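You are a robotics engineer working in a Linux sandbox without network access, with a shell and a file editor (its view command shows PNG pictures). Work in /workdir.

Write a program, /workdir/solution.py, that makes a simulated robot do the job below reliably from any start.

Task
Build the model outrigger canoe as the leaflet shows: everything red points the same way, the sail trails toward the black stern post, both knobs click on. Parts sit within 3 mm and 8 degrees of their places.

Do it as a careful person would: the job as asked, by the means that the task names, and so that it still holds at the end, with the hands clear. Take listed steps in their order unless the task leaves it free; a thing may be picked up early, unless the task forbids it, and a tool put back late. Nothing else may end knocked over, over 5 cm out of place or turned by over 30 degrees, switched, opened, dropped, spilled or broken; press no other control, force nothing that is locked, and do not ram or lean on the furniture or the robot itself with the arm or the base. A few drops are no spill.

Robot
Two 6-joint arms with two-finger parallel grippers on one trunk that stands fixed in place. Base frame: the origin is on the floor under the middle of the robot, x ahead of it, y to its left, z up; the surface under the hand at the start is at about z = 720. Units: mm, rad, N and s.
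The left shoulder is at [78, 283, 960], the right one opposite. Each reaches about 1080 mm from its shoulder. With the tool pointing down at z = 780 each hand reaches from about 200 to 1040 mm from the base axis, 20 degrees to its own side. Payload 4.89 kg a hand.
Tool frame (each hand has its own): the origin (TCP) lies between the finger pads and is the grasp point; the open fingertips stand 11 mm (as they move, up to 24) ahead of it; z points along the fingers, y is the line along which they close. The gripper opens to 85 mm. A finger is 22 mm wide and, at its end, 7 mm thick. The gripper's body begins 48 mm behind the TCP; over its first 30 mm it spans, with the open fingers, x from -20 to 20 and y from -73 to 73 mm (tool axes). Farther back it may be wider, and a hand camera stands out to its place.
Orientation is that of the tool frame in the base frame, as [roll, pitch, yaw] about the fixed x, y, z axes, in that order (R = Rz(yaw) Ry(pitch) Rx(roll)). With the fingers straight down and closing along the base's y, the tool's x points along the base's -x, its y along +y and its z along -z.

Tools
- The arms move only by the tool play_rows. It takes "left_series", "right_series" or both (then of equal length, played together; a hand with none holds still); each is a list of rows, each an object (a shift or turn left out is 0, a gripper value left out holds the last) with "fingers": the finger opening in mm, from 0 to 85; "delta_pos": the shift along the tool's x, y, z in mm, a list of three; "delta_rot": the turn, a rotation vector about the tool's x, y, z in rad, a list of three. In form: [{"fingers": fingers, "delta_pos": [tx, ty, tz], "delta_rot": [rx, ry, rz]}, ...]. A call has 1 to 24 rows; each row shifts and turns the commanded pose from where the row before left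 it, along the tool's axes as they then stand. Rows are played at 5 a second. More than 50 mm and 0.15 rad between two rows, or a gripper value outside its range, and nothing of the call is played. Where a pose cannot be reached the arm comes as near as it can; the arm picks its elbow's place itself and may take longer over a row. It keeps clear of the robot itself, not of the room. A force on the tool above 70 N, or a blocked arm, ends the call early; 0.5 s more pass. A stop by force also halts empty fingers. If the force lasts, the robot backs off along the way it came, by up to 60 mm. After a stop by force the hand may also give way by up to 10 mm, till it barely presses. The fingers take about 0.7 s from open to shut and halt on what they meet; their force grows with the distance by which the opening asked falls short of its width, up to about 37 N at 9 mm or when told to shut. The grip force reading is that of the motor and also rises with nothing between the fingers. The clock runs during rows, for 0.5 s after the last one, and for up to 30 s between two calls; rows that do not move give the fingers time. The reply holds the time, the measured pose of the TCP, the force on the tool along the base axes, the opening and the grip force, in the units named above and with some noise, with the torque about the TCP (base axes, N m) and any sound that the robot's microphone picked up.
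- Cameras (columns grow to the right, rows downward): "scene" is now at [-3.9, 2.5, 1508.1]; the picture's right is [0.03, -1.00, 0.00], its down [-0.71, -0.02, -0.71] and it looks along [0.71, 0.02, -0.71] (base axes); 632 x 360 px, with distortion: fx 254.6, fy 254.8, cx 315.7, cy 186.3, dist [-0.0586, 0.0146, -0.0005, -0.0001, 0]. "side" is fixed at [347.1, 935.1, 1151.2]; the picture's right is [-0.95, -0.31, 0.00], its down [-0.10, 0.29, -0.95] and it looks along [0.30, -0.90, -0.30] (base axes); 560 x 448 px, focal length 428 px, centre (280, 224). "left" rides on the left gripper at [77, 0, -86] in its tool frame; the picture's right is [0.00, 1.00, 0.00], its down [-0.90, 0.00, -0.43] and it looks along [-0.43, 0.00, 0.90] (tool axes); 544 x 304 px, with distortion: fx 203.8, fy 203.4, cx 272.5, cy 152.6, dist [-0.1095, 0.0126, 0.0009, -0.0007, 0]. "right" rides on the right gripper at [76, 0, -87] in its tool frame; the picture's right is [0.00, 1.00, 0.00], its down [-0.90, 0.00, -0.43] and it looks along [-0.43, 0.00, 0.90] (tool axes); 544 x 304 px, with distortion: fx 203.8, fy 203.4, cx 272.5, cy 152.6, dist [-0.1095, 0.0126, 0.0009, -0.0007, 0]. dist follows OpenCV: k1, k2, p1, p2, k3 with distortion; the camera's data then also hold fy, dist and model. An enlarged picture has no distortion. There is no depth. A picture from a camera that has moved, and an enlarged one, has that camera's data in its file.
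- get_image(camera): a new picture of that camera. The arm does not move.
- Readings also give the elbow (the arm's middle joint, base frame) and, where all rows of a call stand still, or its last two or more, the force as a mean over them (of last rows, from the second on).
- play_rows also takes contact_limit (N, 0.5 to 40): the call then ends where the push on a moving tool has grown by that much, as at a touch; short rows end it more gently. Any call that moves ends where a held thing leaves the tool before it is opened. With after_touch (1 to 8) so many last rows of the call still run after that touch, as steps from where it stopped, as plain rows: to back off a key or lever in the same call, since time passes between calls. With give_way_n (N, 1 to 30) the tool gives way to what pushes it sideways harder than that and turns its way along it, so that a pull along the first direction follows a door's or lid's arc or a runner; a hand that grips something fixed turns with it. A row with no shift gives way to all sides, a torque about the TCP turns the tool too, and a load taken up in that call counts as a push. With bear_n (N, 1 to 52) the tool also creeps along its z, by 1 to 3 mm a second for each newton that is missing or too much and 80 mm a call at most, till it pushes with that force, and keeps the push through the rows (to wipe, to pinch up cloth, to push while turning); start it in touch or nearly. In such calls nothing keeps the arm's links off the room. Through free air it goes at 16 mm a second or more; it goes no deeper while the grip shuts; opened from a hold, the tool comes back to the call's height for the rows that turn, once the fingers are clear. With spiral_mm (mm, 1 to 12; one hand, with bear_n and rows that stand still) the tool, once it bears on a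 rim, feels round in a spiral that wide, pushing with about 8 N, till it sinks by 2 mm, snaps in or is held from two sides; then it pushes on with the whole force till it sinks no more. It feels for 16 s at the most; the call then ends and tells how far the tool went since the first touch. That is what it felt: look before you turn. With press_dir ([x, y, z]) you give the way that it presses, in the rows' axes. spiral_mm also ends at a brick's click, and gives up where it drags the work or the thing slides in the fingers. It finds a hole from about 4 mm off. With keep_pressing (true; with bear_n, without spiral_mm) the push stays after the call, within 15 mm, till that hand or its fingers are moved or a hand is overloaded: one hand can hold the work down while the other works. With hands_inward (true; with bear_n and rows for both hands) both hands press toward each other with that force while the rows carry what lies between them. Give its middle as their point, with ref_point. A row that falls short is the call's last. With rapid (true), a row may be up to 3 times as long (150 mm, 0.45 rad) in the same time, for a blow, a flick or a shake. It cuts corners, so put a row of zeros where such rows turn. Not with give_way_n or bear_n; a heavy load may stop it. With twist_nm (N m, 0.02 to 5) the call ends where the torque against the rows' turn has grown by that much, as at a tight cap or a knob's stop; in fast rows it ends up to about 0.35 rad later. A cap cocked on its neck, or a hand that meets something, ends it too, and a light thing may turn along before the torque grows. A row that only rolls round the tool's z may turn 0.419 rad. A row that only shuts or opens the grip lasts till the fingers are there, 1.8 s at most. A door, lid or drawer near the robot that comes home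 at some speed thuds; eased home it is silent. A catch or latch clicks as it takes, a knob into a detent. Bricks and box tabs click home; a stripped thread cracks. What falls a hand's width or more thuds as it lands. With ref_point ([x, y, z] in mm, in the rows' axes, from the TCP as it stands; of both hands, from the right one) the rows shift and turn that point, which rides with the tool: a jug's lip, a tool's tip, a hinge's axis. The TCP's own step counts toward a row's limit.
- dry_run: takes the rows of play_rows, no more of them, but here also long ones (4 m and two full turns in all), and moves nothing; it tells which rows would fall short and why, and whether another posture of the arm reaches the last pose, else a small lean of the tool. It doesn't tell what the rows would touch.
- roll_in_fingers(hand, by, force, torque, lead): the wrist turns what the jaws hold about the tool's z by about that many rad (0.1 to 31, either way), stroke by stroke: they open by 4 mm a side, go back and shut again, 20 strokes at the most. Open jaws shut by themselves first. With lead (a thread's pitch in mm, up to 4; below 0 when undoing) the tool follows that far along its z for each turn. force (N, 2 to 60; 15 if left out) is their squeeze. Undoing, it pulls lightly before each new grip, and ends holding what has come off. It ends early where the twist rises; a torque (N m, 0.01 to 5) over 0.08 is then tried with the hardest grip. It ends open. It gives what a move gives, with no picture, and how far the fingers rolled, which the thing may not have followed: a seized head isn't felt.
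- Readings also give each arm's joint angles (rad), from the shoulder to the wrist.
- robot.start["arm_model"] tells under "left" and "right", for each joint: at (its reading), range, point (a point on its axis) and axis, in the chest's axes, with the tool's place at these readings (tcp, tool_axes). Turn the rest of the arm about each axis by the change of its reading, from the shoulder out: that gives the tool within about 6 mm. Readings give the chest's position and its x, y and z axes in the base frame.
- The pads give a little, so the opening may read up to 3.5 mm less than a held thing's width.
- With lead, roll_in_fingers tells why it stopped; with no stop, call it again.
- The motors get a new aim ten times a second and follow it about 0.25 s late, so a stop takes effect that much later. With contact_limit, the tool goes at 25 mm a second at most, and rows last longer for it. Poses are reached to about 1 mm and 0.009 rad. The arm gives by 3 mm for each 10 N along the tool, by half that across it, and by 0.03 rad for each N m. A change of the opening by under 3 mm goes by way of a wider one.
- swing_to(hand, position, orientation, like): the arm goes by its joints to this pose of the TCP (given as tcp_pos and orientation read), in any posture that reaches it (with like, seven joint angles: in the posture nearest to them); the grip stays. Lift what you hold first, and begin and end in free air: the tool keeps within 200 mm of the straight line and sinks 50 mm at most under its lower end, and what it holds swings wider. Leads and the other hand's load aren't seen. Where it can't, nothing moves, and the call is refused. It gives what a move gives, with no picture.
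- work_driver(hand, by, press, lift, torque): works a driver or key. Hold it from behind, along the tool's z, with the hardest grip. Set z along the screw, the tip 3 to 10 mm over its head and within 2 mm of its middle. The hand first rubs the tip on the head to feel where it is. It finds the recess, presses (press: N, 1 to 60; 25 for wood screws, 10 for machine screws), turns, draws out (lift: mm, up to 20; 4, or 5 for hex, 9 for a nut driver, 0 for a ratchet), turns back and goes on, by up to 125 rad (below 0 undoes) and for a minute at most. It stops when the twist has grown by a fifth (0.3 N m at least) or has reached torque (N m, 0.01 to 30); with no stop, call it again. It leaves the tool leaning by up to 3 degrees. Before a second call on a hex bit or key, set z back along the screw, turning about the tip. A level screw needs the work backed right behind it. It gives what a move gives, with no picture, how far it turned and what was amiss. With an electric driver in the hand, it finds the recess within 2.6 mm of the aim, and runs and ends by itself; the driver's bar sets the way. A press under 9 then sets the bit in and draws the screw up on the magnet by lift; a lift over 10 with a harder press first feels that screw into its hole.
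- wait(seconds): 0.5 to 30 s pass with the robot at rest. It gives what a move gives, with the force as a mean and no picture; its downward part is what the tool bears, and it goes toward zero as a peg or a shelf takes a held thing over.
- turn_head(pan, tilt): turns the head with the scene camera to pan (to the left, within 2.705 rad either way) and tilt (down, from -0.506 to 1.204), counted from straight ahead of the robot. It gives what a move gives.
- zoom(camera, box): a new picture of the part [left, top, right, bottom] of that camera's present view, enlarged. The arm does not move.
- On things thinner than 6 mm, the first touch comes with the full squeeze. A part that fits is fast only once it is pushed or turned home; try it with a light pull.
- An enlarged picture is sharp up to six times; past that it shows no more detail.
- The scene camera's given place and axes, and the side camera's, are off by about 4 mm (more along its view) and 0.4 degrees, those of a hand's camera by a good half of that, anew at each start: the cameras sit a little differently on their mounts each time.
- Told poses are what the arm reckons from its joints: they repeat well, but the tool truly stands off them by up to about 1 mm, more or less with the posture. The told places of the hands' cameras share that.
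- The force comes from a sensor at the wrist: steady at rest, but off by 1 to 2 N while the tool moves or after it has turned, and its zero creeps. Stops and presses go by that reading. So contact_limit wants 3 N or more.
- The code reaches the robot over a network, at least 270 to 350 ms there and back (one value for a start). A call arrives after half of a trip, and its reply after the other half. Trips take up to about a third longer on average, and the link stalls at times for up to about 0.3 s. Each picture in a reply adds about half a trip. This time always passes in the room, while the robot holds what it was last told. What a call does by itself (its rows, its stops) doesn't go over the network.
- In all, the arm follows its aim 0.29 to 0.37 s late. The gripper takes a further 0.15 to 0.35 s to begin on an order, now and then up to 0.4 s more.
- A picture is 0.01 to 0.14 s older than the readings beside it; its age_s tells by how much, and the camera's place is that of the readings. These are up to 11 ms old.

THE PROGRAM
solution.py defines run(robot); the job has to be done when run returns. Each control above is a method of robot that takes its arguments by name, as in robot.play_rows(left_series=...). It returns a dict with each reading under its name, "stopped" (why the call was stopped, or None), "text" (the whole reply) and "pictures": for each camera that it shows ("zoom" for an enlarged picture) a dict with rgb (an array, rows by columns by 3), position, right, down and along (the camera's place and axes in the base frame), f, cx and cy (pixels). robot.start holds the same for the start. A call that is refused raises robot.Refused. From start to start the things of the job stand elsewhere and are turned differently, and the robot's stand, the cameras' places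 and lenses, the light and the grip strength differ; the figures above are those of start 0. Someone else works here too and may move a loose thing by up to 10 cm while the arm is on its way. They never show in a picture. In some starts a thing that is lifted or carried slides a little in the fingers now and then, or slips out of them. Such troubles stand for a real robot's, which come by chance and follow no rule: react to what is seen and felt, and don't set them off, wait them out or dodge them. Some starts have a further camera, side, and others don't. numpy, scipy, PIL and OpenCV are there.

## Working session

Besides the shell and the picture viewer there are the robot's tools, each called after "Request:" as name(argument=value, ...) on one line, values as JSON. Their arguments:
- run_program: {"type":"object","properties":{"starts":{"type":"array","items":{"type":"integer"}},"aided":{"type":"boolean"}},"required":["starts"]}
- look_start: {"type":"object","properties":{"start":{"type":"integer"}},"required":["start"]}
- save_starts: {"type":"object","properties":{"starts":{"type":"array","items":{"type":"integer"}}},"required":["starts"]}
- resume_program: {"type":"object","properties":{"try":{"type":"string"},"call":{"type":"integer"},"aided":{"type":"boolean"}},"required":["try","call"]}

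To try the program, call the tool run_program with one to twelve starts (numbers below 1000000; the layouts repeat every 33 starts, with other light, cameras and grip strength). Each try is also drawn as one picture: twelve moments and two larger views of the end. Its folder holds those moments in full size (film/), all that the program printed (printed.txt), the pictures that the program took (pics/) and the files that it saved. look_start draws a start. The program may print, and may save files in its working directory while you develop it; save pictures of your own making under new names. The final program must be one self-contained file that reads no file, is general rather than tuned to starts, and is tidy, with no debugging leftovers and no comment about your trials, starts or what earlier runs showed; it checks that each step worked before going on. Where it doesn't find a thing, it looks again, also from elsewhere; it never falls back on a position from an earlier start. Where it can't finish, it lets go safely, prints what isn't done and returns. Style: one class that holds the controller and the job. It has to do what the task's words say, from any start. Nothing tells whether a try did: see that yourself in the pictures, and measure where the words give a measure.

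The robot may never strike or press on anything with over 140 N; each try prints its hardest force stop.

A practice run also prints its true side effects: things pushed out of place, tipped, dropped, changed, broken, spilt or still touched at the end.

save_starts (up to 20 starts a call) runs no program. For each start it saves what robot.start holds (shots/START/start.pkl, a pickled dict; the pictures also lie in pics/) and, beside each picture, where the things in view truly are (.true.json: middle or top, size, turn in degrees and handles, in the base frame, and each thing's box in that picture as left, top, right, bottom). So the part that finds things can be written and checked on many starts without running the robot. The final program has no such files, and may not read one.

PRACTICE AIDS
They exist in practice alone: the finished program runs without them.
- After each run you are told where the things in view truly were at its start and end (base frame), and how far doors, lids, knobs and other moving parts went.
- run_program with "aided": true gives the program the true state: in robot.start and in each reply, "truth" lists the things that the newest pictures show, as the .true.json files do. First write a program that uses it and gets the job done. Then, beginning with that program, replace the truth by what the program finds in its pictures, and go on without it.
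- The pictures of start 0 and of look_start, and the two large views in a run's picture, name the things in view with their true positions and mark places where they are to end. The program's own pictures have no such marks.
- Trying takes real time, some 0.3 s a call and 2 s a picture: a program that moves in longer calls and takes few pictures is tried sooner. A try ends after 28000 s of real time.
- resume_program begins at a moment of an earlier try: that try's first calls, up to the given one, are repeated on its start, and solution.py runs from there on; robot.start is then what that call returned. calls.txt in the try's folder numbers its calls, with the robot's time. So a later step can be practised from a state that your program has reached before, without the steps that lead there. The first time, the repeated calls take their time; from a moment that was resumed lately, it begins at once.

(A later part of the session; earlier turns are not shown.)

```bash
cd /workdir && cat src/30_job.py
```

```text
    # ------------------------------------------------------------ planning

    def place_of(self, number):
        return self.fixtures["hull"] @ frame(STEPS[number][1])

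    def awkwardness(self, hand, part, poses, grips, widths, rise, turn=0, any_side=True):
        """How awkward each grip is on the part at each of these poses, and the tool's pose for it.

        The hand must also be free to come and go along its fingers, and to rise with the part; only
        for the thinnest hold may it graze the table. A turn swings it about the vertical through its
        fingertips. With any_side, a grip is taken from whichever of the part's like sides suits best.
        """
        same = part.kind.same if any_side else np.eye(4)[None]
        tools = np.array(poses)[:, None, None] @ (same @ grips[:, None] @ frame(Z * 20))
        tools[..., :3] = frame(turn=Z * turn) @ tools[..., :3]
        tools[..., 3] -= 20 * tools[..., 2]
        flat, openings = tools.reshape(-1, 4, 4), np.tile(np.repeat(widths, len(same)), len(poses))
        tilt = np.arccos(np.clip(-flat[:, 2, 2], -1, 1))
        gaps, strain = np.where(tilt < QUARTER + 0.05, ROOMY, -1.0), np.zeros(len(flat))
        bodies, places = self.bodies(part) + self.keep_out(), np.repeat(poses, len(grips) * len(same), 0)
        for (back, up), width in product(((0, 0), (BACK_OFF, 0), (0, rise), (BACK_OFF / 2, 0), (0, rise / 2)),
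                                         set(widths)):
            live = np.flatnonzero((gaps > 0) & (openings == width))
            joints, good = joints_for(hand, frame(Z * up) @ flat[live] @ frame(-Z * back))
            gaps[live[~good]], live, joints = -1, live[good], joints[good]
            if len(live):
                margins = np.minimum(joints - JOINT_LOW, JOINT_HIGH - joints)
                strain[live] = np.maximum(strain[live], np.exp(-margins / 0.15).sum(1)
                                          + 0.03 * norm(joints - self.joints(hand), axis=1))
                centres, radii = self.arm_balls(hand, joints, hand_balls(opening_for(width)))
                low = (centres[..., 2] - radii).min(1) < self.table - (1.5 if width < 5 else 0.1)
                gaps[live] = gap_to_bodies(centres, radii, bodies, np.where(low, -ROOMY, gaps[live]))
                gaps[live] = gap_to_own_arm(hand, joints, part.kind, frame(Z * up) @ places[live], gaps[live])
        costs = np.where(gaps > 0, tilt + tilt ** 2 + 3 * strain + 4 * np.exp(-abs(gaps) / 4), np.inf)
        costs = costs.reshape(tools.shape[:3])
        return costs.min(2), np.take_along_axis(tools, costs.argmin(2)[..., None, None, None], 2)[:, :, 0]

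    def free_spots(self, without=None):
        """Spots on the table in front of the stand, the roomiest first."""
        spots = apply(self.fixtures["hull"], list(product((0, -80, 80, -160, 160), (-270, -330), [0])))
        room = sum(gap_to_bodies(spots[:, None], [reach], self.bodies(without), np.full(len(spots), 99.0))
                   for reach in (30, 55, 80))
        return spots[np.argsort(-room, kind="stable")]

    def stages(self, part):
        """Poses in which a part could be set down on a free spot."""
        kind, balls = part.kind, part_balls(part.kind.name)
        poses = np.array([frame(spot, Z * turn) @ rest for spot in self.free_spots(part)[:3:2]
                          for rest in kind.rests for turn in headings(kind, rest, 8)])
        gaps = gap_to_bodies(carried(poses, balls), balls[:, 3] + 20, self.bodies(part), np.ones(len(poses)))
        return poses[gaps >= min(gaps.max(), 0)]

    def placing_costs(self, hand, part, number, poses):
        """How awkward it is to build a part in with each of its grips; a poor hold weighs heavily here."""
        grips, rise = grips_of(part.kind.name), part.kind.depth + HOVER
        costs = self.awkwardness(hand, part, [self.place_of(number)], poses, grips.widths, rise)[0][0]
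        return costs + 1.5 * grips.demerits + grips.demerits ** 2

    def best_stage(self, hand, part, number, poses, widths, costs):
        """Where, and with which of these grips, to set a part down so that it can be built in from there."""
        stages, grips = self.stages(part), grips_of(part.kind.name)
        onward = np.full(len(stages), 5.0 * DETOUR)
        for taker in SIDE:
            put = self.placing_costs(taker, part, number, grips.poses)
            best = cheapest(put, grips.widths)
            take = self.awkwardness(taker, part, stages, grips.poses[best], grips.widths[best], LIFT)[0]
            onward = np.minimum(onward, (take + put[best]).min(1))
        total, tools = self.awkwardness(hand, part, stages, poses, widths, LIFT)
        total += costs + onward[:, None]
        stage, index = np.unravel_index(total.argmin(), total.shape)
        return SimpleNamespace(cost=total.min(), index=index, pose=stages[stage], tool=tools[stage, index])

    def best_meeting(self, hand, part, number, poses, widths, costs):
        """Where, and with which of these grips, to offer a part to the other hand, and how that takes it."""
        taker, grips = OTHER[hand], grips_of(part.kind.name)
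        put = np.where(grips.plain, 0, 1) + self.placing_costs(taker, part, number, grips.poses)
        takes = cheapest(put, grips.widths)
        middle = apply(self.fixtures["hull"], (0, -270, 110 + np.ptp(corners_of(part.kind.shape)[:, 2]) / 2))
        meetings = np.array([frame(middle * (1, 0, 1), X * roll) @ turn @ frame(-middle_of(part.kind.shape))
                             for roll in (0, 0.39, 0.79, -0.39) for turn in SQUARE_TURNS])
        give, offers = self.awkwardness(hand, part, meetings, poses, widths, 0, any_side=False)
        take, reaches = self.awkwardness(taker, part, meetings, grips.poses[takes], grips.widths[takes], 0,
                                         any_side=False)
        gaps = np.zeros((len(poses), len(takes)))
        for (i, j), _ in np.ndenumerate(gaps):
            own, other = hand_balls(opening_for(widths[i])), hand_balls(opening_for(grips.widths[takes[j]]))
            gaps[i, j] = gap_to_balls(carried(poses[[i]], own), own[:, 3],
                                      apply(grips.poses[takes[j]], other[:, :3]), other[:, 3])[0]
        wrists = [SIDE[hand] * (tools[..., 1, 3] - TOOL_LENGTH * tools[..., 1, 2]) for tools in (offers, reaches)]
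        total = ((give / 2 + costs)[:, :, None] + (take / 2 + put[takes])[:, None] + 12 * np.exp(-abs(gaps) / 8)
                 + np.where((gaps > 5) & (wrists[0][:, :, None] - wrists[1][:, None] > 200), 0, np.inf))
        meeting, index, j = np.unravel_index(total.argmin(), total.shape)
        return SimpleNamespace(cost=total.min(), index=index, tool=offers[meeting, index],
                               grip=grips.poses[takes[j]], width=grips.widths[takes[j]])

    def takes(self, hand, part, skews):
        """For each grip on a lying part: its awkwardness, the tool's pose, the resulting grip and the span.

        With a skew (turn, lean, nod) the open fingers stand askew to the part, and straighten it as they shut.
        """
        grips, balls, options = grips_of(part.kind.name), part_balls(part.kind.name), []
        for turn, lean, nod in skews:
            spans = grips.widths / np.cos(turn) + 22 * np.tan(abs(turn)) + 8 * abs(lean)
            tips = grips.poses @ [frame(Z * (20 - abs(lean) * (width / 2 + 12) - abs(nod) * 11), Y * nod)
                                  for width in grips.widths]
            poses = tips @ frame(turn=X * lean) @ frame(Z * -20)
            (costs,), (tools,) = self.awkwardness(hand, part, [part.pose], poses, spans, LIFT, turn)
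            if lean:
                swung = gap_to_bodies(carried(tools @ inv(poses), balls), balls[:, 3] - 6, self.bodies(part),
                                      np.ones(len(tools)))
                good = (swung > 0) & (grips.widths < 40) & (grips.widths * abs(lean) < 5)
                good &= clears(part.kind.name, inv(part.pose) @ tools, spans)
                costs += np.where(good, DETOUR + 10 * abs(turn) + 20 * abs(lean), np.inf)
            options.append((costs, tools, tips @ frame(Z * -20), spans))
        best = np.argmin([option[0] for option in options], axis=0)
        return [np.array(column)[best, np.arange(len(best))] for column in zip(*options)]

    def routes(self, part, number):
        """Ways to pick a part up for a step, each with what is to be done with it next.

        Only if no plain way is good is it handed over, set down, or gripped askew.
        """
        grips, routes = grips_of(part.kind.name), []
        changes = ((None, None), (self.hand_over, self.best_meeting), (self.set_down, self.best_stage))
        for askew in (0, 0.5, 1, 1, 1, 1):
            skews = self.random.uniform(-askew, askew, (40 if askew else 1, 3)) * (0.6, 0.27, 0.09)
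            takes = {hand: self.takes(hand, part, skews) for hand in SIDE}
            for change, planner in changes:
                for hand, (costs, tools, poses, spans) in takes.items():
                    best = cheapest(costs + grips.demerits, grips.widths)
                    if not np.isfinite(costs[best[0]]):
                        continue
                    if change:
                        plan = planner(hand, part, number, poses[best], grips.widths[best],
                                       (costs + grips.demerits)[best])
                        index, cost = best[plan.index], plan.cost + DETOUR
                    else:
                        total = costs + self.placing_costs(hand, part, number, poses)
                        index, cost = total.argmin(), total.min()
                    if np.isfinite(cost):
                        routes.append(SimpleNamespace(
                            cost=cost, part=part, hand=hand, change=change, tool=tools[index], grip=poses[index],
                            width=grips.widths[index], opening=opening_for(spans[index])))
                if any(route.cost < DETOUR + (15 if change else 4) for route in routes):
                    return routes
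            if routes and askew:
                break
        return routes

    # ------------------------------------------------------------ handling

    def candidates(self, name):
        """The parts of a kind that are best seen, as many as are still to be built."""
        wanted = KINDS[name].count - sum(part.kind.name == name for part in self.built.values())
        return sorted((part for part in self.loose if part.kind.name == name), key=lambda part: -part.belief)[:wanted]

    def resolve_doubts(self, name):
        for part in self.candidates(name):
            if not part.plain or part.belief <= SURE:
                self.succeeds(self.examine, part.kind, centre_of(part), part)

    def find(self, name):
        """Makes sure of the parts of a kind, looking ever more thoroughly while one is missing."""
        suspicions, nooks = ([(self.examine, KINDS[name], place) for place in places] for places in (
            self.upset.get(name, ()), [apply(self.fixtures[fixture], spot) for fixture, spot in NOOKS]))
        self.resolve_doubts(name)
        for look in ((self.look_round,), *suspicions, (self.search, [name]), *nooks):
            if name in self.missing():
                self.succeeds(*look)
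                self.resolve_doubts(name)
        if not self.candidates(name):
            raise RuntimeError(f"no {name} is to be seen")

    def line_up(self, route):
        """Brings the hand before its part and looks; tells whether that still lies there within reach."""
        hand, part, before = route.hand, route.part, route.part.pose
        self.park(OTHER[hand])
        if abs(self.opening(hand) - route.opening) > 1.5:
            self.set_fingers(hand, route.opening)
        self.travel(hand, route.tool @ frame(-Z * BACK_OFF))
        around = apply(route.tool, ring(Z * 20, 40))
        self.observe(self.look(hand, np.r_[apply(before, corners_of(part.kind.shape)), around]), part)
        route.tool = part.pose @ inv(before) @ route.tool
        return (id(part) in map(id, self.loose) and norm(turn_of(inv(before) @ part.pose)) < 0.3
                and self.is_clear(hand, route.tool, route.opening, part, 1))

    def approach(self, number):
        """Chooses a part and a route for this step, and lines a hand up with it."""
        name = STEPS[number][0]
        for _ in range(6):
            self.find(name)
            parts = self.candidates(name)
            routes = [route for part in parts for route in self.routes(part, number)]
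            if not routes:
                for part in parts:
                    part.plain = False
                self.upset[name] = [centre_of(parts[0])]
                continue
            route = min(routes, key=lambda route: route.cost + 20 * (route.part.belief <= SURE))
            if self.line_up(route):
                return route
            if all(norm(centre_of(part) - centre_of(route.part)) > 130 for part in self.candidates(name)):
                self.inspect(centre_of(route.part), 150)
        raise RuntimeError(f"no grip reaches the {name}")

    def is_clear(self, hand, tool, opening, without, slack):
        """Whether the hand reaches a pose and fits there, give or take some slack."""
        balls = hand_balls(opening)
        tools = np.array([tool @ frame(-Z * back) for back in (0, BACK_OFF / 2)])
        joints = joints_for(hand, tools)[0]
        return (np.minimum(joints - JOINT_LOW, JOINT_HIGH - joints).min() > -0.12 and gap_to_bodies(
            carried(tools, balls), balls[:, 3], self.bodies(without), np.ones(2)).min() > -slack)

    def is_firm(self, hold):
        return -4 < self.opening(hold.hand) - hold.width < 2.5

    def holding(self):
        """Makes sure that the part still sits between the fingers."""
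        held = self.held
        if self.opening(held.hand) < max(held.width - SQUEEZE, 0) + 1.5:
            self.held = None
        if not self.is_firm(held):
            raise RuntimeError(f"the {held.kind.name} has slipped")

    def grasp(self, hand, kind, tool, grip, width):
        """Moves in along the fingers and shuts them; gives the hold if the part is between them."""
        self.trail.append(tool[:3, 3])
        self.glide(hand, tool @ frame(-Z * (BACK_OFF - 8)))
        if not self.feel(hand, tool, 4, 8):
            opening = self.opening(hand)
            self.set_fingers(hand, max(width - SQUEEZE, 0))
            miss = inv(tool) @ self.tool(hand)
            hold = SimpleNamespace(hand=hand, kind=kind, width=width,
                                   grip=grip @ frame(miss[:3, 3] * (1, 0, 1), turn_of(miss) * Y))
            if self.is_firm(hold):
                return hold
            self.set_fingers(hand, min(opening, 85))
        self.glide(hand, tool @ frame(-Z * BACK_OFF), 8)
        raise RuntimeError(f"the fingers did not get hold of the {kind.name}")

    def pick(self, route):
        self.forget(route.part)
        self.held = self.grasp(route.hand, route.part.kind, route.tool, route.grip, route.width)
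< truncated lines 245-324 >
...))
                        for step, part in self.built.items() if step != number for piece in part.kind.shape]
        others = [(part.kind.shape, part.pose) for step, part in self.built.items() if step == number]
        others += [(self.held.kind.shape, self.held_pose())] if self.held else []
        return self.fit([view], canoe, hull, spread, others, pivot)

    def view_canoe(self):
        """The head's view of the canoe, with the camera's place corrected by how it shows the hull."""
        hull = self.fixtures["hull"]
        view = self.look("scene", apply(hull, [(-200, -130, 10), (200, -130, 10), (0, 0, 340)]), 1.0)
        middle = apply(hull, middle_of(HULL))
        sight = axes_frame(middle, Y, middle - view.pose[:3, 3])
        for play in (3, 1):
            found = self.fit_canoe(view, None, (play, play, 4 * play, 1e-3, 1e-3, 0.003), sight)
            view.pose = hull @ inv(found.pose) @ view.pose
        self.last = found
        return view

    def measure_place(self, view, number):
        """Where this view shows a step's place to be; it takes clear signs to believe that the stand has slid."""
        pivot = frame(self.place_of(number)[:3, 3])
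        stayed, slid = (self.fit_canoe(view, number, (play, play, 0.5, 1e-4, 1e-4, 0.004 * play), pivot)
                        for play in (1, 6))
        found = slid if slid.support > stayed.support + 0.08 else stayed
        self.last = found
        if found.support < 0.3:
            raise RuntimeError("the canoe is not where it was")
        self.move_fixture("hull", axes_frame((*found.pose[:2, 3], self.table), found.pose[:3, 1], Z))
        return found.pose @ frame(STEPS[number][1])

    def measure_joint(self, number):
        """Measures the held part and its place; gives the hand's view and the place.

        The sail's place leans with the mast, and the head's camera adds a view across the hand's.
        """
        views = [self.view_joint(self.held.hand, number, self.held_pose())]
        place = self.measure_place(views[0], number)
        if self.held.kind.name == "sail":
            hull, mast = place @ inv(frame(STEPS[number][1])), self.built[number - 1]
            views.append(self.view_canoe())
            foot = hull @ frame(STEPS[number - 1][1])
            leaning = self.fit(views, mast.kind.shape, foot, (0.2, 0.2, 0.1, 0.015, 0.015, 1e-3),
                               self.bodies(mast) + [(SHAPES["sail"], self.held_pose())], foot)
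            self.trace_mast(leaning, foot)
            if leaning.support < 0.2:
                raise RuntimeError("the mast is not in its place")
            place = frame(apply(leaning.pose - foot, Z * MAST_LENGTH)) @ place
        self.measure_grip(views)
        return views[0], place

    @staticmethod
    def is_home(view, pose, place):
        """Whether a part is at its place, allowing for how poorly a view tells distance."""
        miss, ray = (pose - place)[:3, 3], unit((place - view.pose)[:3, 3])
        return norm(np.cross(miss, ray)) < 1.9 and abs(miss @ ray) < 5 and norm(turn_of(inv(place) @ pose)) < 0.09

    @staticmethod
    def next_try(home, misses):
        """The sideways shift from home that is likeliest to go in, given the ways down that did not.

        A chamfer may have pushed the hand toward the hole on such a way.
        """
        offsets = np.array(list(product(np.arange(-4.5, 4.6, 0.3), np.arange(-3, 3.1, 0.3))))
        chance = np.exp(-norm(offsets / (0.8, 0.5), axis=1))
        shifts = offsets @ axes_frame((0, 0, 0), home[:3, 1], -Z)[:3, :2].T
        for miss in misses:
            start, end = (miss - home)[:, :2, 3]
            hint = unit(shifts[:, :2] - start) @ np.clip(end - start, -0.8, 0.8)
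            away = norm(shifts[:, :2] - start, axis=1)
            chance *= (0.04 + ramp(away, 0.7, 1.3)) * np.exp(2.5 * hint * (away < 2.5))
        return shifts[((cdist(shifts, shifts) < 0.85) @ chance).argmax()]

    def peck(self, number):
        """Lowers the held part, lifting and shifting it a little each time that it meets a rim.

        It is pushed only so hard that it does not slide in the fingers. Tells whether it went home
        rather than stuck fast.
        """
        held, hand, kind, misses = self.held, self.held.hand, self.held.kind, []
        limit = float(np.clip(0.24 * self.state[hand + "_gripper_force"], 4, 10))
        while len(misses) < 12:
            self.holding()
            grip = held.grip
            view, place = self.measure_joint(number)
            self.trace_peck(place)
            if norm(apply(held.grip - grip, [LEVEL, Z * -15]), axis=1).max() > 1.2:
                misses = [miss @ inv(grip) @ held.grip for miss in misses]
            if misses:
                if self.has_snapped() or self.is_seated(view, place, lenient=len(misses) > 2):
                    return True
                if not self.lift_off(view, place):
                    return False
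            home = place @ held.grip
            home = frame(self.next_try(home, misses)) @ home
            above = frame(Z * (kind.depth + 3.5)) @ home
            if not self.is_clear(hand, above, held.width, None, 3):
                raise RuntimeError(f"the {kind.name} has turned too far in the fingers")
            self.glide(hand, above, 5)
            if norm((self.aim[hand] - above)[:2, 3]) > 0.3:
                self.glide(hand, above)
            start = self.tool(hand)
            if not self.feel(hand, frame(Z * -8) @ home, 0.6 + limit / 10, limit):
                self.glide(hand, frame(Z * (self.tool(hand) - home)[2, 3]) @ home)
            misses.append(np.array([start, self.tool(hand)]))
        raise RuntimeError(f"the {kind.name} does not go home")

    def is_seated(self, view, place, lenient):
        """Whether the held part is so far home that it will slide the rest of the way by itself."""
        kind = self.held.kind
        spare = max(kind.depth - 12, 0) / 3
        proud = SNAP if kind.name == "knob" else kind.depth / 3.5 if lenient else spare
        return any(self.is_home(view, self.held_pose(), frame(Z * height) @ place)
                   for height in np.linspace(-spare, proud, 7))

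    def lift_off(self, view, place):
        """Lifts the held part off a rim, if it comes; the rim's height tells how far from the camera it is."""
        held, hand, kind, pose = self.held, self.held.hand, self.held.kind, self.held_pose()
        sunk, ray = kind.depth - (pose - place)[2, 3], unit((view.pose - pose)[:3, 3])
        if kind.name not in ("float", "boom", "seat") and -10 < sunk < 2 + 5 * ray[2]:
            held.grip = inv(frame(min(2 * ray[2], 0.9) * (sunk - 0.7) * ray) @ pose) @ self.tool(hand)
        return not self.feel(hand, frame(Z * (4 + max(sunk, 0))) @ self.aim[hand], 3, 7)

    def has_snapped(self):
        return self.heard.rfind("snap") > self.heard.rfind("pop")

    def click_on(self, hand, number):
        """Presses on a knob with the lowest point of the shut fingers until it snaps."""
        tool, top = self.aim[hand], apply(self.place_of(number), Z * 17)
        tip = (-np.clip(30 * tool[2, 0], -8, 8), 0, fingertip(0))
        press = frame(top - apply(tool, tip)) @ tool
        self.set_fingers(hand, 0)
        for force in (18, 30):
            if not self.has_snapped():
                self.glide(hand, frame(Z * 7) @ press)
                self.feel(hand, frame(Z * -0.7 * force) @ press, 2, force)
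        self.glide(hand, frame(Z * 10) @ press)
        self.glide(hand, tool)
        self.set_fingers(hand, 27)
        if not self.has_snapped():
            raise RuntimeError("the knob does not click on")

    def insert(self, number):
        held, hand, kind = self.held, self.held.hand, self.held.kind
        costs, tools = self.awkwardness(hand, held, [self.place_of(number)], held.grip[None], [held.width],
                                        kind.depth + HOVER)
        turn = inv(self.place_of(number)) @ tools[0, 0] @ inv(held.grip)
        if not np.isfinite(costs[0, 0]):
            raise RuntimeError(f"the {kind.name} cannot be put in with this grip")
        self.travel(hand, frame(Z * (kind.depth + HOVER)) @ tools[0, 0])
        self.holding()
        self.feel(hand, frame(Z * (kind.depth + 10)) @ tools[0, 0], 5, 8)
        held.grip = grip = turn @ held.grip
        self.heard = ""
        went_home = self.peck(number)
        self.built[number] = sighting(kind, self.place_of(number) @ sag_of(kind))
        self.release()
        if kind.name == "knob" and not self.has_snapped():
            self.click_on(hand, number)
        plain = went_home and kind.name != "sail" and norm((held.grip - grip)[:3, 3]) < 3
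        self.verify(number, self.view_joint(hand, number, self.built[number].pose), 1 if plain else 2)

    def is_built(self, view, number):
        """Whether this view shows the step's part in its place; None if that place is hidden."""
        part, place = self.built[number], self.measure_place(view, number)
        place = place @ inv(self.place_of(number)) @ part.pose
        found = self.check(view, part.kind.shape, place, (1, 1, 1, 0.02, 0.02, 0.03), self.bodies(part), place)
        self.trace_verify(view, number, found, place)
        return None if found.seen < 0.35 else found.belief > 0.3 and self.is_home(view, found.pose, place)

    def verify(self, number, view, needed):
        """Checks that so many of up to three views show a part in its place; if not, it counts as loose again."""
        part, views, verdicts = self.built[number], [view], [self.is_built(view, number)]
        corners = apply(part.pose, corners_of(part.kind.shape))
        while verdicts.count(True) < needed and len(views) < 3:
            hand = self.peer(centre_of(part), 130 + 0.7 * np.ptp(corners, axis=0).max(), part, views)
            views.append(self.look(hand, np.r_[corners + 35, corners - 35], 1.0))
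            verdicts.append(self.is_built(views[-1], number))
        if verdicts.count(True) < needed and False in verdicts:
            del self.built[number]
            self.find_on_peg(views, part.kind, self.place_of(number))
            raise RuntimeError(f"the {part.kind.name} is not in its place")

    def review(self):
        """Checks everything built so far, and takes off again what stands over a part that has gone astray."""
        for hand in SIDE:
            self.park(hand)
        view = self.view_canoe()
        for number in sorted(self.built):
            if not self.succeeds(self.verify, number, view, 1):
                self.suspect(number)
        for number in sorted(self.built, reverse=True):
            if any(carrier not in self.built for carrier in CARRIERS.get(number, ())):
                part = self.built.pop(number)
                self.loose.append(part)
                route = min(self.routes(part, number), key=lambda route: route.cost, default=None)
                if route and self.line_up(route):
                    self.pick(route)
                    self.set_down(number)

    # ------------------------------------------------------------ the job

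    def prepare(self):
        self.look_round()
        for hand in SIDE:
            self.calibrate(hand)
        self.park("left")
        self.measure_table("right")
        self.measure_hull()
        self.search(self.missing())

    def build(self, number):
        """Fetches the part of a step, changes the grip on it if need be, and builds it in."""
        self.trail = []
        if self.held:
            self.lay_aside()
        while not self.held:
            if len(self.trail) > 4:
                raise RuntimeError(f"no grip on the {STEPS[number][0]} will do")
            route = self.approach(number)
            self.pick(route)
            if route.change:
                route.change(number)
        self.insert(number)

    def suspect(self, number):
        """Notes where the part of a step that went wrong may have fallen."""
        name, places = STEPS[number][0], []
        for place in (*self.trail[::-1], self.place_of(number)[:3, 3]):
            if all(norm((place - other)[:2]) > 70 for other in places):
                places.append(np.r_[place[:2], self.table + 25])
        if self.trail or name not in self.upset:
            self.upset[name] = places

    def recover(self, number):
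        """Frees the hands after a step went wrong, and looks where things have got to."""
        if self.held:
            self.trail.append(self.held_pose()[:3, 3])
        self.suspect(number)
        if number in self.built and STEPS[number][0] == "knob" and not self.has_snapped():
            self.loose.append(self.built.pop(number))
        if self.held:
            self.succeeds(self.park, OTHER[self.held.hand])
            self.feel(self.held.hand, frame(Z * 40) @ self.aim[self.held.hand], 5, 9)
        for hand in SIDE:
            self.succeeds(self.park, hand)
        self.look_round()
        if self.held:
            self.succeeds(self.holding)
        if self.held:
            self.set_down(step_of(self.held.kind.name))
        if self.built:
            self.succeeds(self.find, STEPS[number][0])
            self.review()

    def succeeds(self, action, *arguments):
        """Tries something, and reports a mishap instead of passing it on."""
        try:
            action(*arguments)
        except (RuntimeError, self.robot.Refused) as trouble:
            print(trouble)
            self.trace_trouble(trouble)
            return False
        return True

    def next_step(self):
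        return min(set(range(len(STEPS))) - set(self.built), default=None)

    def attempt(self, number):
        """Does a step, or clears up after it. All is checked before the knobs lock it, and at the end."""
        if not self.succeeds(self.build, number):
            self.succeeds(self.recover, number)
        elif self.next_step() in (step_of("knob"), None):
            self.succeeds(self.review)

    def let_go(self):
        """Lowers what is held straight down until it rests on something, and opens the fingers."""
        hand = self.held.hand
        self.feel(hand, frame(Z * (self.table - self.aim[hand][2, 3])) @ self.aim[hand], 3, 4)
        self.release()

    def work(self):
        ready = any(self.succeeds(self.prepare) for _ in range(3))
        tried = []
        while ready and (number := self.next_step()) is not None and tried.count(number) < TRIES:
            tried.append(number)
            self.attempt(number)
        for action in (self.lay_aside, self.let_go):
            if self.held:
                self.succeeds(action)
        for hand in 2 * list(SIDE):
            self.succeeds(self.park, hand)
        left = ", ".join(name for number, (name, _) in enumerate(STEPS) if number not in self.built)
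        print(f"not built in: {left}" if left else "the canoe is built")


def run(robot):
    CanoeBuilder(robot).work()
```

```bash
cd /workdir && sed -n 243,326p src/30_job.py; cat src/20_vision.py
```

```text
        self.forget(route.part)
        self.held = self.grasp(route.hand, route.part.kind, route.tool, route.grip, route.width)
        if self.feel(route.hand, frame(Z * 22) @ route.tool, 5, 9):
            self.release()
            raise RuntimeError(f"the {route.part.kind.name} does not come free")
        self.glide(route.hand, frame(Z * LIFT) @ route.tool)
        self.holding()

    def held_pose(self):
        return self.tool(self.held.hand) @ inv(self.held.grip)

    def measure_grip(self, views):
        """Finds how the part sits between the fingers; it takes clear signs to believe in a slide or a spin."""
        held, tool, pose = self.held, self.tool(self.held.hand), self.held_pose()
        pinch = apply(tool, Z * (fingertip(held.width) - 5))
        seen_from = axes_frame(pinch, tool[:3, 1], pinch - views[0].pose[:3, 3])
        upright = frame(pinch - pose[:3, 3]) @ pose
        depth = 1 if len(views) == 1 else 3
        guesses = (((0.9, 0.3, 0.3 * depth, 0.006 * depth, 0.012 * depth, 0.01 * depth), seen_from),
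                   ((3.5, 0.5, 1.2 * depth, 0.02, 0.12, 0.06), seen_from),
                   ((0.6, 0.6, 0.6, 0.01, 0.01, 0.15), upright))
        fits = [self.fit(views, held.kind.shape, pose, spread, self.bodies(), pivot) for spread, pivot in guesses]
        benefit = 0.03 if held.kind.name == "boom" else 0.14 / depth
        found = max(fits, key=lambda found: found.support + benefit * (found is fits[0]))
        if found.support > 0.25:
            held.grip = inv(found.pose) @ tool
        return found

    def release(self, next_hold=None):
        hand, width = self.held.hand, self.held.width
        self.set_fingers(hand, min(max(opening_for(width) - 2, self.opening(hand) + 5), 85))
        self.held = next_hold
        self.glide(hand, self.aim[hand] @ frame(-Z * BACK_OFF), 8)

    def lay_aside(self):
        """Lowers whatever is between the fingers to a free spot, however it hangs, and lets go."""
        hand, tool = self.held.hand, self.tool(self.held.hand)
        corners = apply(self.held_pose(), corners_of(self.held.kind.shape))
        tool = frame(self.free_spots()[0] - (*corners[:, :2].mean(0), corners[:, 2].min())) @ tool
        self.travel(hand, frame(Z * 60) @ tool)
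        self.feel(hand, frame(Z * -20) @ tool, 2, 4)
        self.release()

    def set_down(self, number):
        """Lays the held part on the table, if possible so that the next grip for its step will be easy."""
        held = self.held
        stage = self.best_stage(held.hand, held, number, held.grip[None], [held.width], 0)
        if not (np.isfinite(stage.cost) and self.is_firm(held)):
            return self.lay_aside()
        self.travel(held.hand, frame(Z * LIFT) @ stage.tool)
        self.holding()
        self.feel(held.hand, frame(Z * -1) @ stage.tool, 2, 4)
        self.loose.append(sighting(held.kind, stage.pose))
        self.release()

    def hand_over(self, number):
        """Passes the held part to the other hand, in a grip that can build it in."""
        held, taker = self.held, OTHER[self.held.hand]
        meeting = self.best_meeting(held.hand, held, number, held.grip[None], [held.width], 0)
        if not np.isfinite(meeting.cost):
            raise RuntimeError(f"the {held.kind.name} cannot be handed over")
        self.travel(held.hand, meeting.tool)
        self.set_fingers(taker, opening_for(meeting.width))
        self.travel(taker, self.held_pose() @ meeting.grip @ frame(-Z * BACK_OFF))
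        self.holding()
        corners = apply(self.held_pose(), corners_of(held.kind.shape))
        self.measure_grip([self.look(hand, corners, 1.4) for hand in (taker, held.hand)])
        hold = self.grasp(taker, held.kind, self.held_pose() @ meeting.grip, meeting.grip, meeting.width)
        self.release(hold)
        self.park(held.hand)

    def view_joint(self, hand, number, pose):
        """A view of a step's place and of its part, which is at this pose."""
        corners, place = corners_of(SHAPES[STEPS[number][0]]), self.place_of(number)
        near = self.tool(hand)[:3, 3]
        points = near + np.clip(np.r_[apply(pose, corners), apply(place, corners)] - near, -95, 95)
        return self.look(hand, np.r_[points, ring(place[:3, 3], 45)], 1.2)

    def fit_canoe(self, view, number, spread, pivot):
        """Where this view shows the hull and what is built on it to be, leaving out one step's part."""
        hull = self.fixtures["hull"]
        canoe = HULL + [solid(piece.colour, apply(inv(hull) @ part.pose, piece.points))
                        for step, part in self.built.items() if step != number for piece in part.kind.shape]
        others = [(part.kind.shape, part.pose) for step, part in self.built.items() if step == number]

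    # ------------------------------------------------------------ pictures

    @staticmethod
    def make_view(picture, pose, blinds):
        """A picture as lightness, yellowness and redness, with its camera and what hides it."""
        level = cv2.GaussianBlur(picture["rgb"].astype(np.float32), (0, 0), 0.7) / 255
        red, green, blue = cv2.split(np.log((level + 0.06) / (1.2 - level)))
        tint = cv2.merge([(red + green + blue) / 3, (red + green) / 2 - blue, red - green])
        return SimpleNamespace(level=level, tint=tint, pose=pose, f=picture["f"], votes=None, known=None,
                               centre=np.array([picture["cx"], picture["cy"]]) - 0.5,
                               size=np.array(tint.shape[1::-1]), blinds=blinds)

    @staticmethod
    def project(view, points):
        local = (points - view.pose[:3, 3]) @ view.pose[:3, :3]
        return local[..., :2] / np.maximum(local[..., 2:], 1) * view.f + view.centre

    @staticmethod
    def rays(view, pixels):
        local = np.c_[(pixels - view.centre) / view.f, np.ones(len(pixels))]
        return unit(local @ view.pose[:3, :3].T)

    def in_picture(self, view, points):
        pixels = self.project(view, points)
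        return ((pixels > 0) & (pixels < view.size - 1)).all(-1)

    def on_level(self, view, pixels, height):
        eye, rays = view.pose[:3, 3], self.rays(view, np.atleast_2d(pixels))
        return eye + rays * (height - eye[2]) / np.minimum(rays[:, 2:], -0.01)

    def detail_of(self, view):
        """How many pixels a mm of the table takes up in the middle of a view."""
        return view.f / norm(self.on_level(view, view.size / 2, self.table)[0] - view.pose[:3, 3])

    def trace(self, view, pixels, bodies):
        """Distance, colour and normal of what these pixels should show of (shape, pose) bodies."""
        rays = self.rays(view, pixels)
        depth, colour = np.full(len(rays), 1e5), np.full(len(rays), TABLE)
        normal = np.tile(Z, (len(rays), 1))
        for shape, pose in bodies:
            eye, local = apply(inv(pose), view.pose[:3, 3]), rays @ pose[:3, :3]
            for piece in shape:
                drawn = self.project(view, apply(pose, piece.points))
                near = np.flatnonzero(((pixels > drawn.min(0)) & (pixels < drawn.max(0))).all(1))
                if not len(near):
                    continue
                slope = local[near] @ piece.planes[:, :3].T + 1e-12
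                reach = -(piece.planes[:, :3] @ eye + piece.planes[:, 3] + 0.005) / slope
                entries = np.where(slope < 0, reach, 0)
                entry = entries.max(1)
                hit = (entry < np.where(slope > 0, reach, 1e9).min(1)) & (entry < depth[near])
                depth[near[hit]], colour[near[hit]] = entry[hit], piece.colour
                normal[near[hit]] = piece.planes[entries[hit].argmax(1), :3] @ pose[:3, :3].T
        return depth, colour, normal

    def outline(self, view, shape, pose, others):
        """Points along the shape's edges that this view should show, with the colours beside."""
        eye = np.r_[apply(inv(pose), view.pose[:3, 3]), 1]
        edges = []
        for piece in shape:
            first, second = (piece.planes @ eye > 0)[piece.faces].T
            edges.append(piece.edges[(first != second) | (first & piece.sharp)])
        edges = apply(pose, np.concatenate(edges))
        along = np.diff(self.project(view, edges), axis=1)[:, 0]
        lengths = np.minimum(norm(along, axis=1), 1500) + 1e-6
        ends = np.cumsum(lengths)
        ticks = np.arange(0.5, ends[-1], np.clip(ends[-1] / 300, 1, 3))
        edge = np.searchsorted(ends, ticks)
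        share = ((ends[edge] - ticks) / lengths[edge])[:, None]
        points = edges[edge, 0] * share + edges[edge, 1] * (1 - share)
        pixels = self.project(view, points)
        keep = np.flatnonzero(((pixels > 4) & (pixels < view.size - 5)).all(1))
        keep = keep[::len(keep) // 900 + 1]
        points, pixels, across = points[keep], pixels[keep], unit(along[edge[keep]][:, ::-1] * (1, -1))
        probes = np.concatenate([pixels, pixels - across, pixels + across])
        depth, colour, normal = (np.split(found, 3) for found in self.trace(
            view, probes, [(shape, pose), *others, *view.blinds]))
        crease = ((normal[1] * normal[2]).sum(1) < 0.6) | (abs(depth[1] - depth[2]) > 8)
        keep = ((depth[0] > norm(points - view.pose[:3, 3], axis=1) - 0.4)
                & ((colour[1] != colour[2]) | crease) & (colour[1] != UNSEEN) & (colour[2] != UNSEEN))
        return points[keep], pixels[keep], across[keep], colour[1][keep], colour[2][keep]

    def edge_evidence(self, view, shape, pose, others, pivot, reach):
        """For each edge point: how it moves with the pose, and where across it edges are seen.

        The offsets run from -reach to reach pixels, in half pixels.
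        """
        points, pixels, across, before, after = self.outline(view, shape, pose, others)
        if not len(points):
            return None
        offsets = np.arange(-2 * reach - 6, 2 * reach + 7) / 2
        line = pixels[:, None] + offsets[:, None] * across[:, None]
        sideways = 1.2 * across[:, None, ::-1] * (1, -1)

        def sample(image, shift):
            return cv2.remap(image, (line + shift).astype(np.float32), None, cv2.INTER_LINEAR,
                             borderMode=cv2.BORDER_REPLICATE)

        strips = [sample(view.level, shift) for shift in (-sideways, 0, sideways)]
        level = sum(strips) / 3
        slope = norm(ndimage.gaussian_filter1d(level, 1.2, axis=1, order=1), axis=2) * 2
        skew = norm(strips[2] - strips[0], axis=2) / 2.4
        left, mid, right = slope[:, 5:-7], slope[:, 6:-6], slope[:, 7:-5]
        strength = np.tanh(slope / (0.012 + 0.03 * level.mean(2))) * slope ** 2 / (
            slope ** 2 + 2 * skew ** 2 + 1e-9)
        tint = sample(view.tint, 0)
        expected = (TINT[after] - TINT[before]) * (0.3, 1, 1)
        step = (tint[:, 10:-2] - tint[:, 2:-10]) * (0.3, 1, 1)
        agreement = np.einsum("nkc,nc->nk", step, expected) / (
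            (expected ** 2).sum(1, keepdims=True) + 0.1)
        peaks = ((mid >= left) & (mid > right)) * strength[:, 6:-6] * np.clip(0.5 + 1.5 * agreement, 0, 1)
        places = offsets[6:-6] + np.clip((right - left) / (2 * mid - left - right + 1e-9), -1, 1) / 4
        arms = points - pivot[:3, 3]
        motions = [*pivot[:3, :3].T, *(np.cross(axis, arms) for axis in pivot[:3, :3].T)]
        lever = np.stack([((self.project(view, points + 1e-3 * motion) - pixels) * across).sum(1) * 1e3
                          for motion in motions], 1)
        return lever, peaks, places, np.where(before == after, 0.5, 1.0)

    def best_shift(self, lever, peaks, spread):
        """The change of pose, within about twice the spread, that lays most points on edges."""
        rows = np.arange(0, len(peaks), len(peaks) // 350 + 1)
        lever, peaks = lever[rows] * spread, peaks[rows]
        middle, index = peaks.shape[1] // 2, np.arange(len(rows))
        width = 2 * np.sqrt((lever ** 2).sum(1).mean())
        leaders, scale = np.zeros((1, 6)), 1.2
        while scale == 1.2 or scale * width > 1.2:
            blur = max(scale * width / 7, 1.5)
            field = ndimage.gaussian_filter1d(
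                ndimage.maximum_filter1d(peaks, 2 * int(blur) + 1, axis=1), blur / 1.5, axis=1)
            field[:, [0, -1]] = 0
            tries = leaders[self.random.integers(len(leaders), size=2500)]
            tries = np.r_[leaders, tries + scale * self.random.normal(size=tries.shape)]
            cells = np.clip(np.rint(2 * tries @ lever.T).astype(int) + middle, 0, 2 * middle)
            merit = field[index, cells].mean(1) - 0.004 * (tries ** 2).sum(1)
            leaders, scale = tries[np.argsort(-merit)[:12]], scale * 0.35
        return leaders[0] * spread

    def fit(self, views, shape, pose, spread, others=(), pivot=None):
        """Moves the pose until the shape's edges lie on those in the views.

        spread holds the pose's uncertainty along and about the pivot's axes. The result gives
        the pose, the share of the edge points that were found and how many were looked for.
        """
        spread = np.array(spread, float)
        pivot = frame(apply(pose, middle_of(shape))) if pivot is None else pivot
        radius = norm(apply(pose, corners_of(shape)) - pivot[:3, 3], axis=1).mean()
        scale = max(view.f / norm(view.pose[:3, 3] - apply(pose, middle_of(shape))) for view in views)
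        play = 2.5 * scale * np.hypot(spread[:3].max(), spread[3:].max() * radius)
        change, found = np.zeros(6), SimpleNamespace(pose=pose, support=0.0, count=0)
        for share in (1, 0.25, 0) if play > 16 else (1, 0):
            reach = int(np.clip(play * share, 4, 110))
            evidence = [self.edge_evidence(view, shape, found.pose, others, pivot @ frame(change[:3]), reach)
                        for view in views]
            if not any(evidence):
                return SimpleNamespace(pose=pose, support=0.0, count=0)
            lever, peaks, places, worth = map(np.concatenate, zip(*filter(None, evidence)))
            step = self.best_shift(lever, peaks, spread * share) if share else np.zeros(6)
            index = np.arange(len(lever))
            for slack in (1.6, 1.2, 1.0, 1.0):
                nearness = peaks * np.exp(-0.5 * ((places - (lever @ step)[:, None]) / slack) ** 2)
                nearest = nearness.argmax(1)
                trust = nearness[index, nearest] * worth * min(1, 15 / len(lever)) / (0.07 + (0.22 * scale) ** 2)
                step = np.linalg.solve(lever.T * trust @ lever + np.diag(spread ** -2),
                                       lever.T * trust @ places[index, nearest] - change / spread ** 2)
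            change += step
            found = SimpleNamespace(pose=pivot @ frame(change[:3], change[3:]) @ inv(pivot) @ pose,
                                    support=nearness.max(1).sum() / worth.sum(), count=len(lever))
        return found
```

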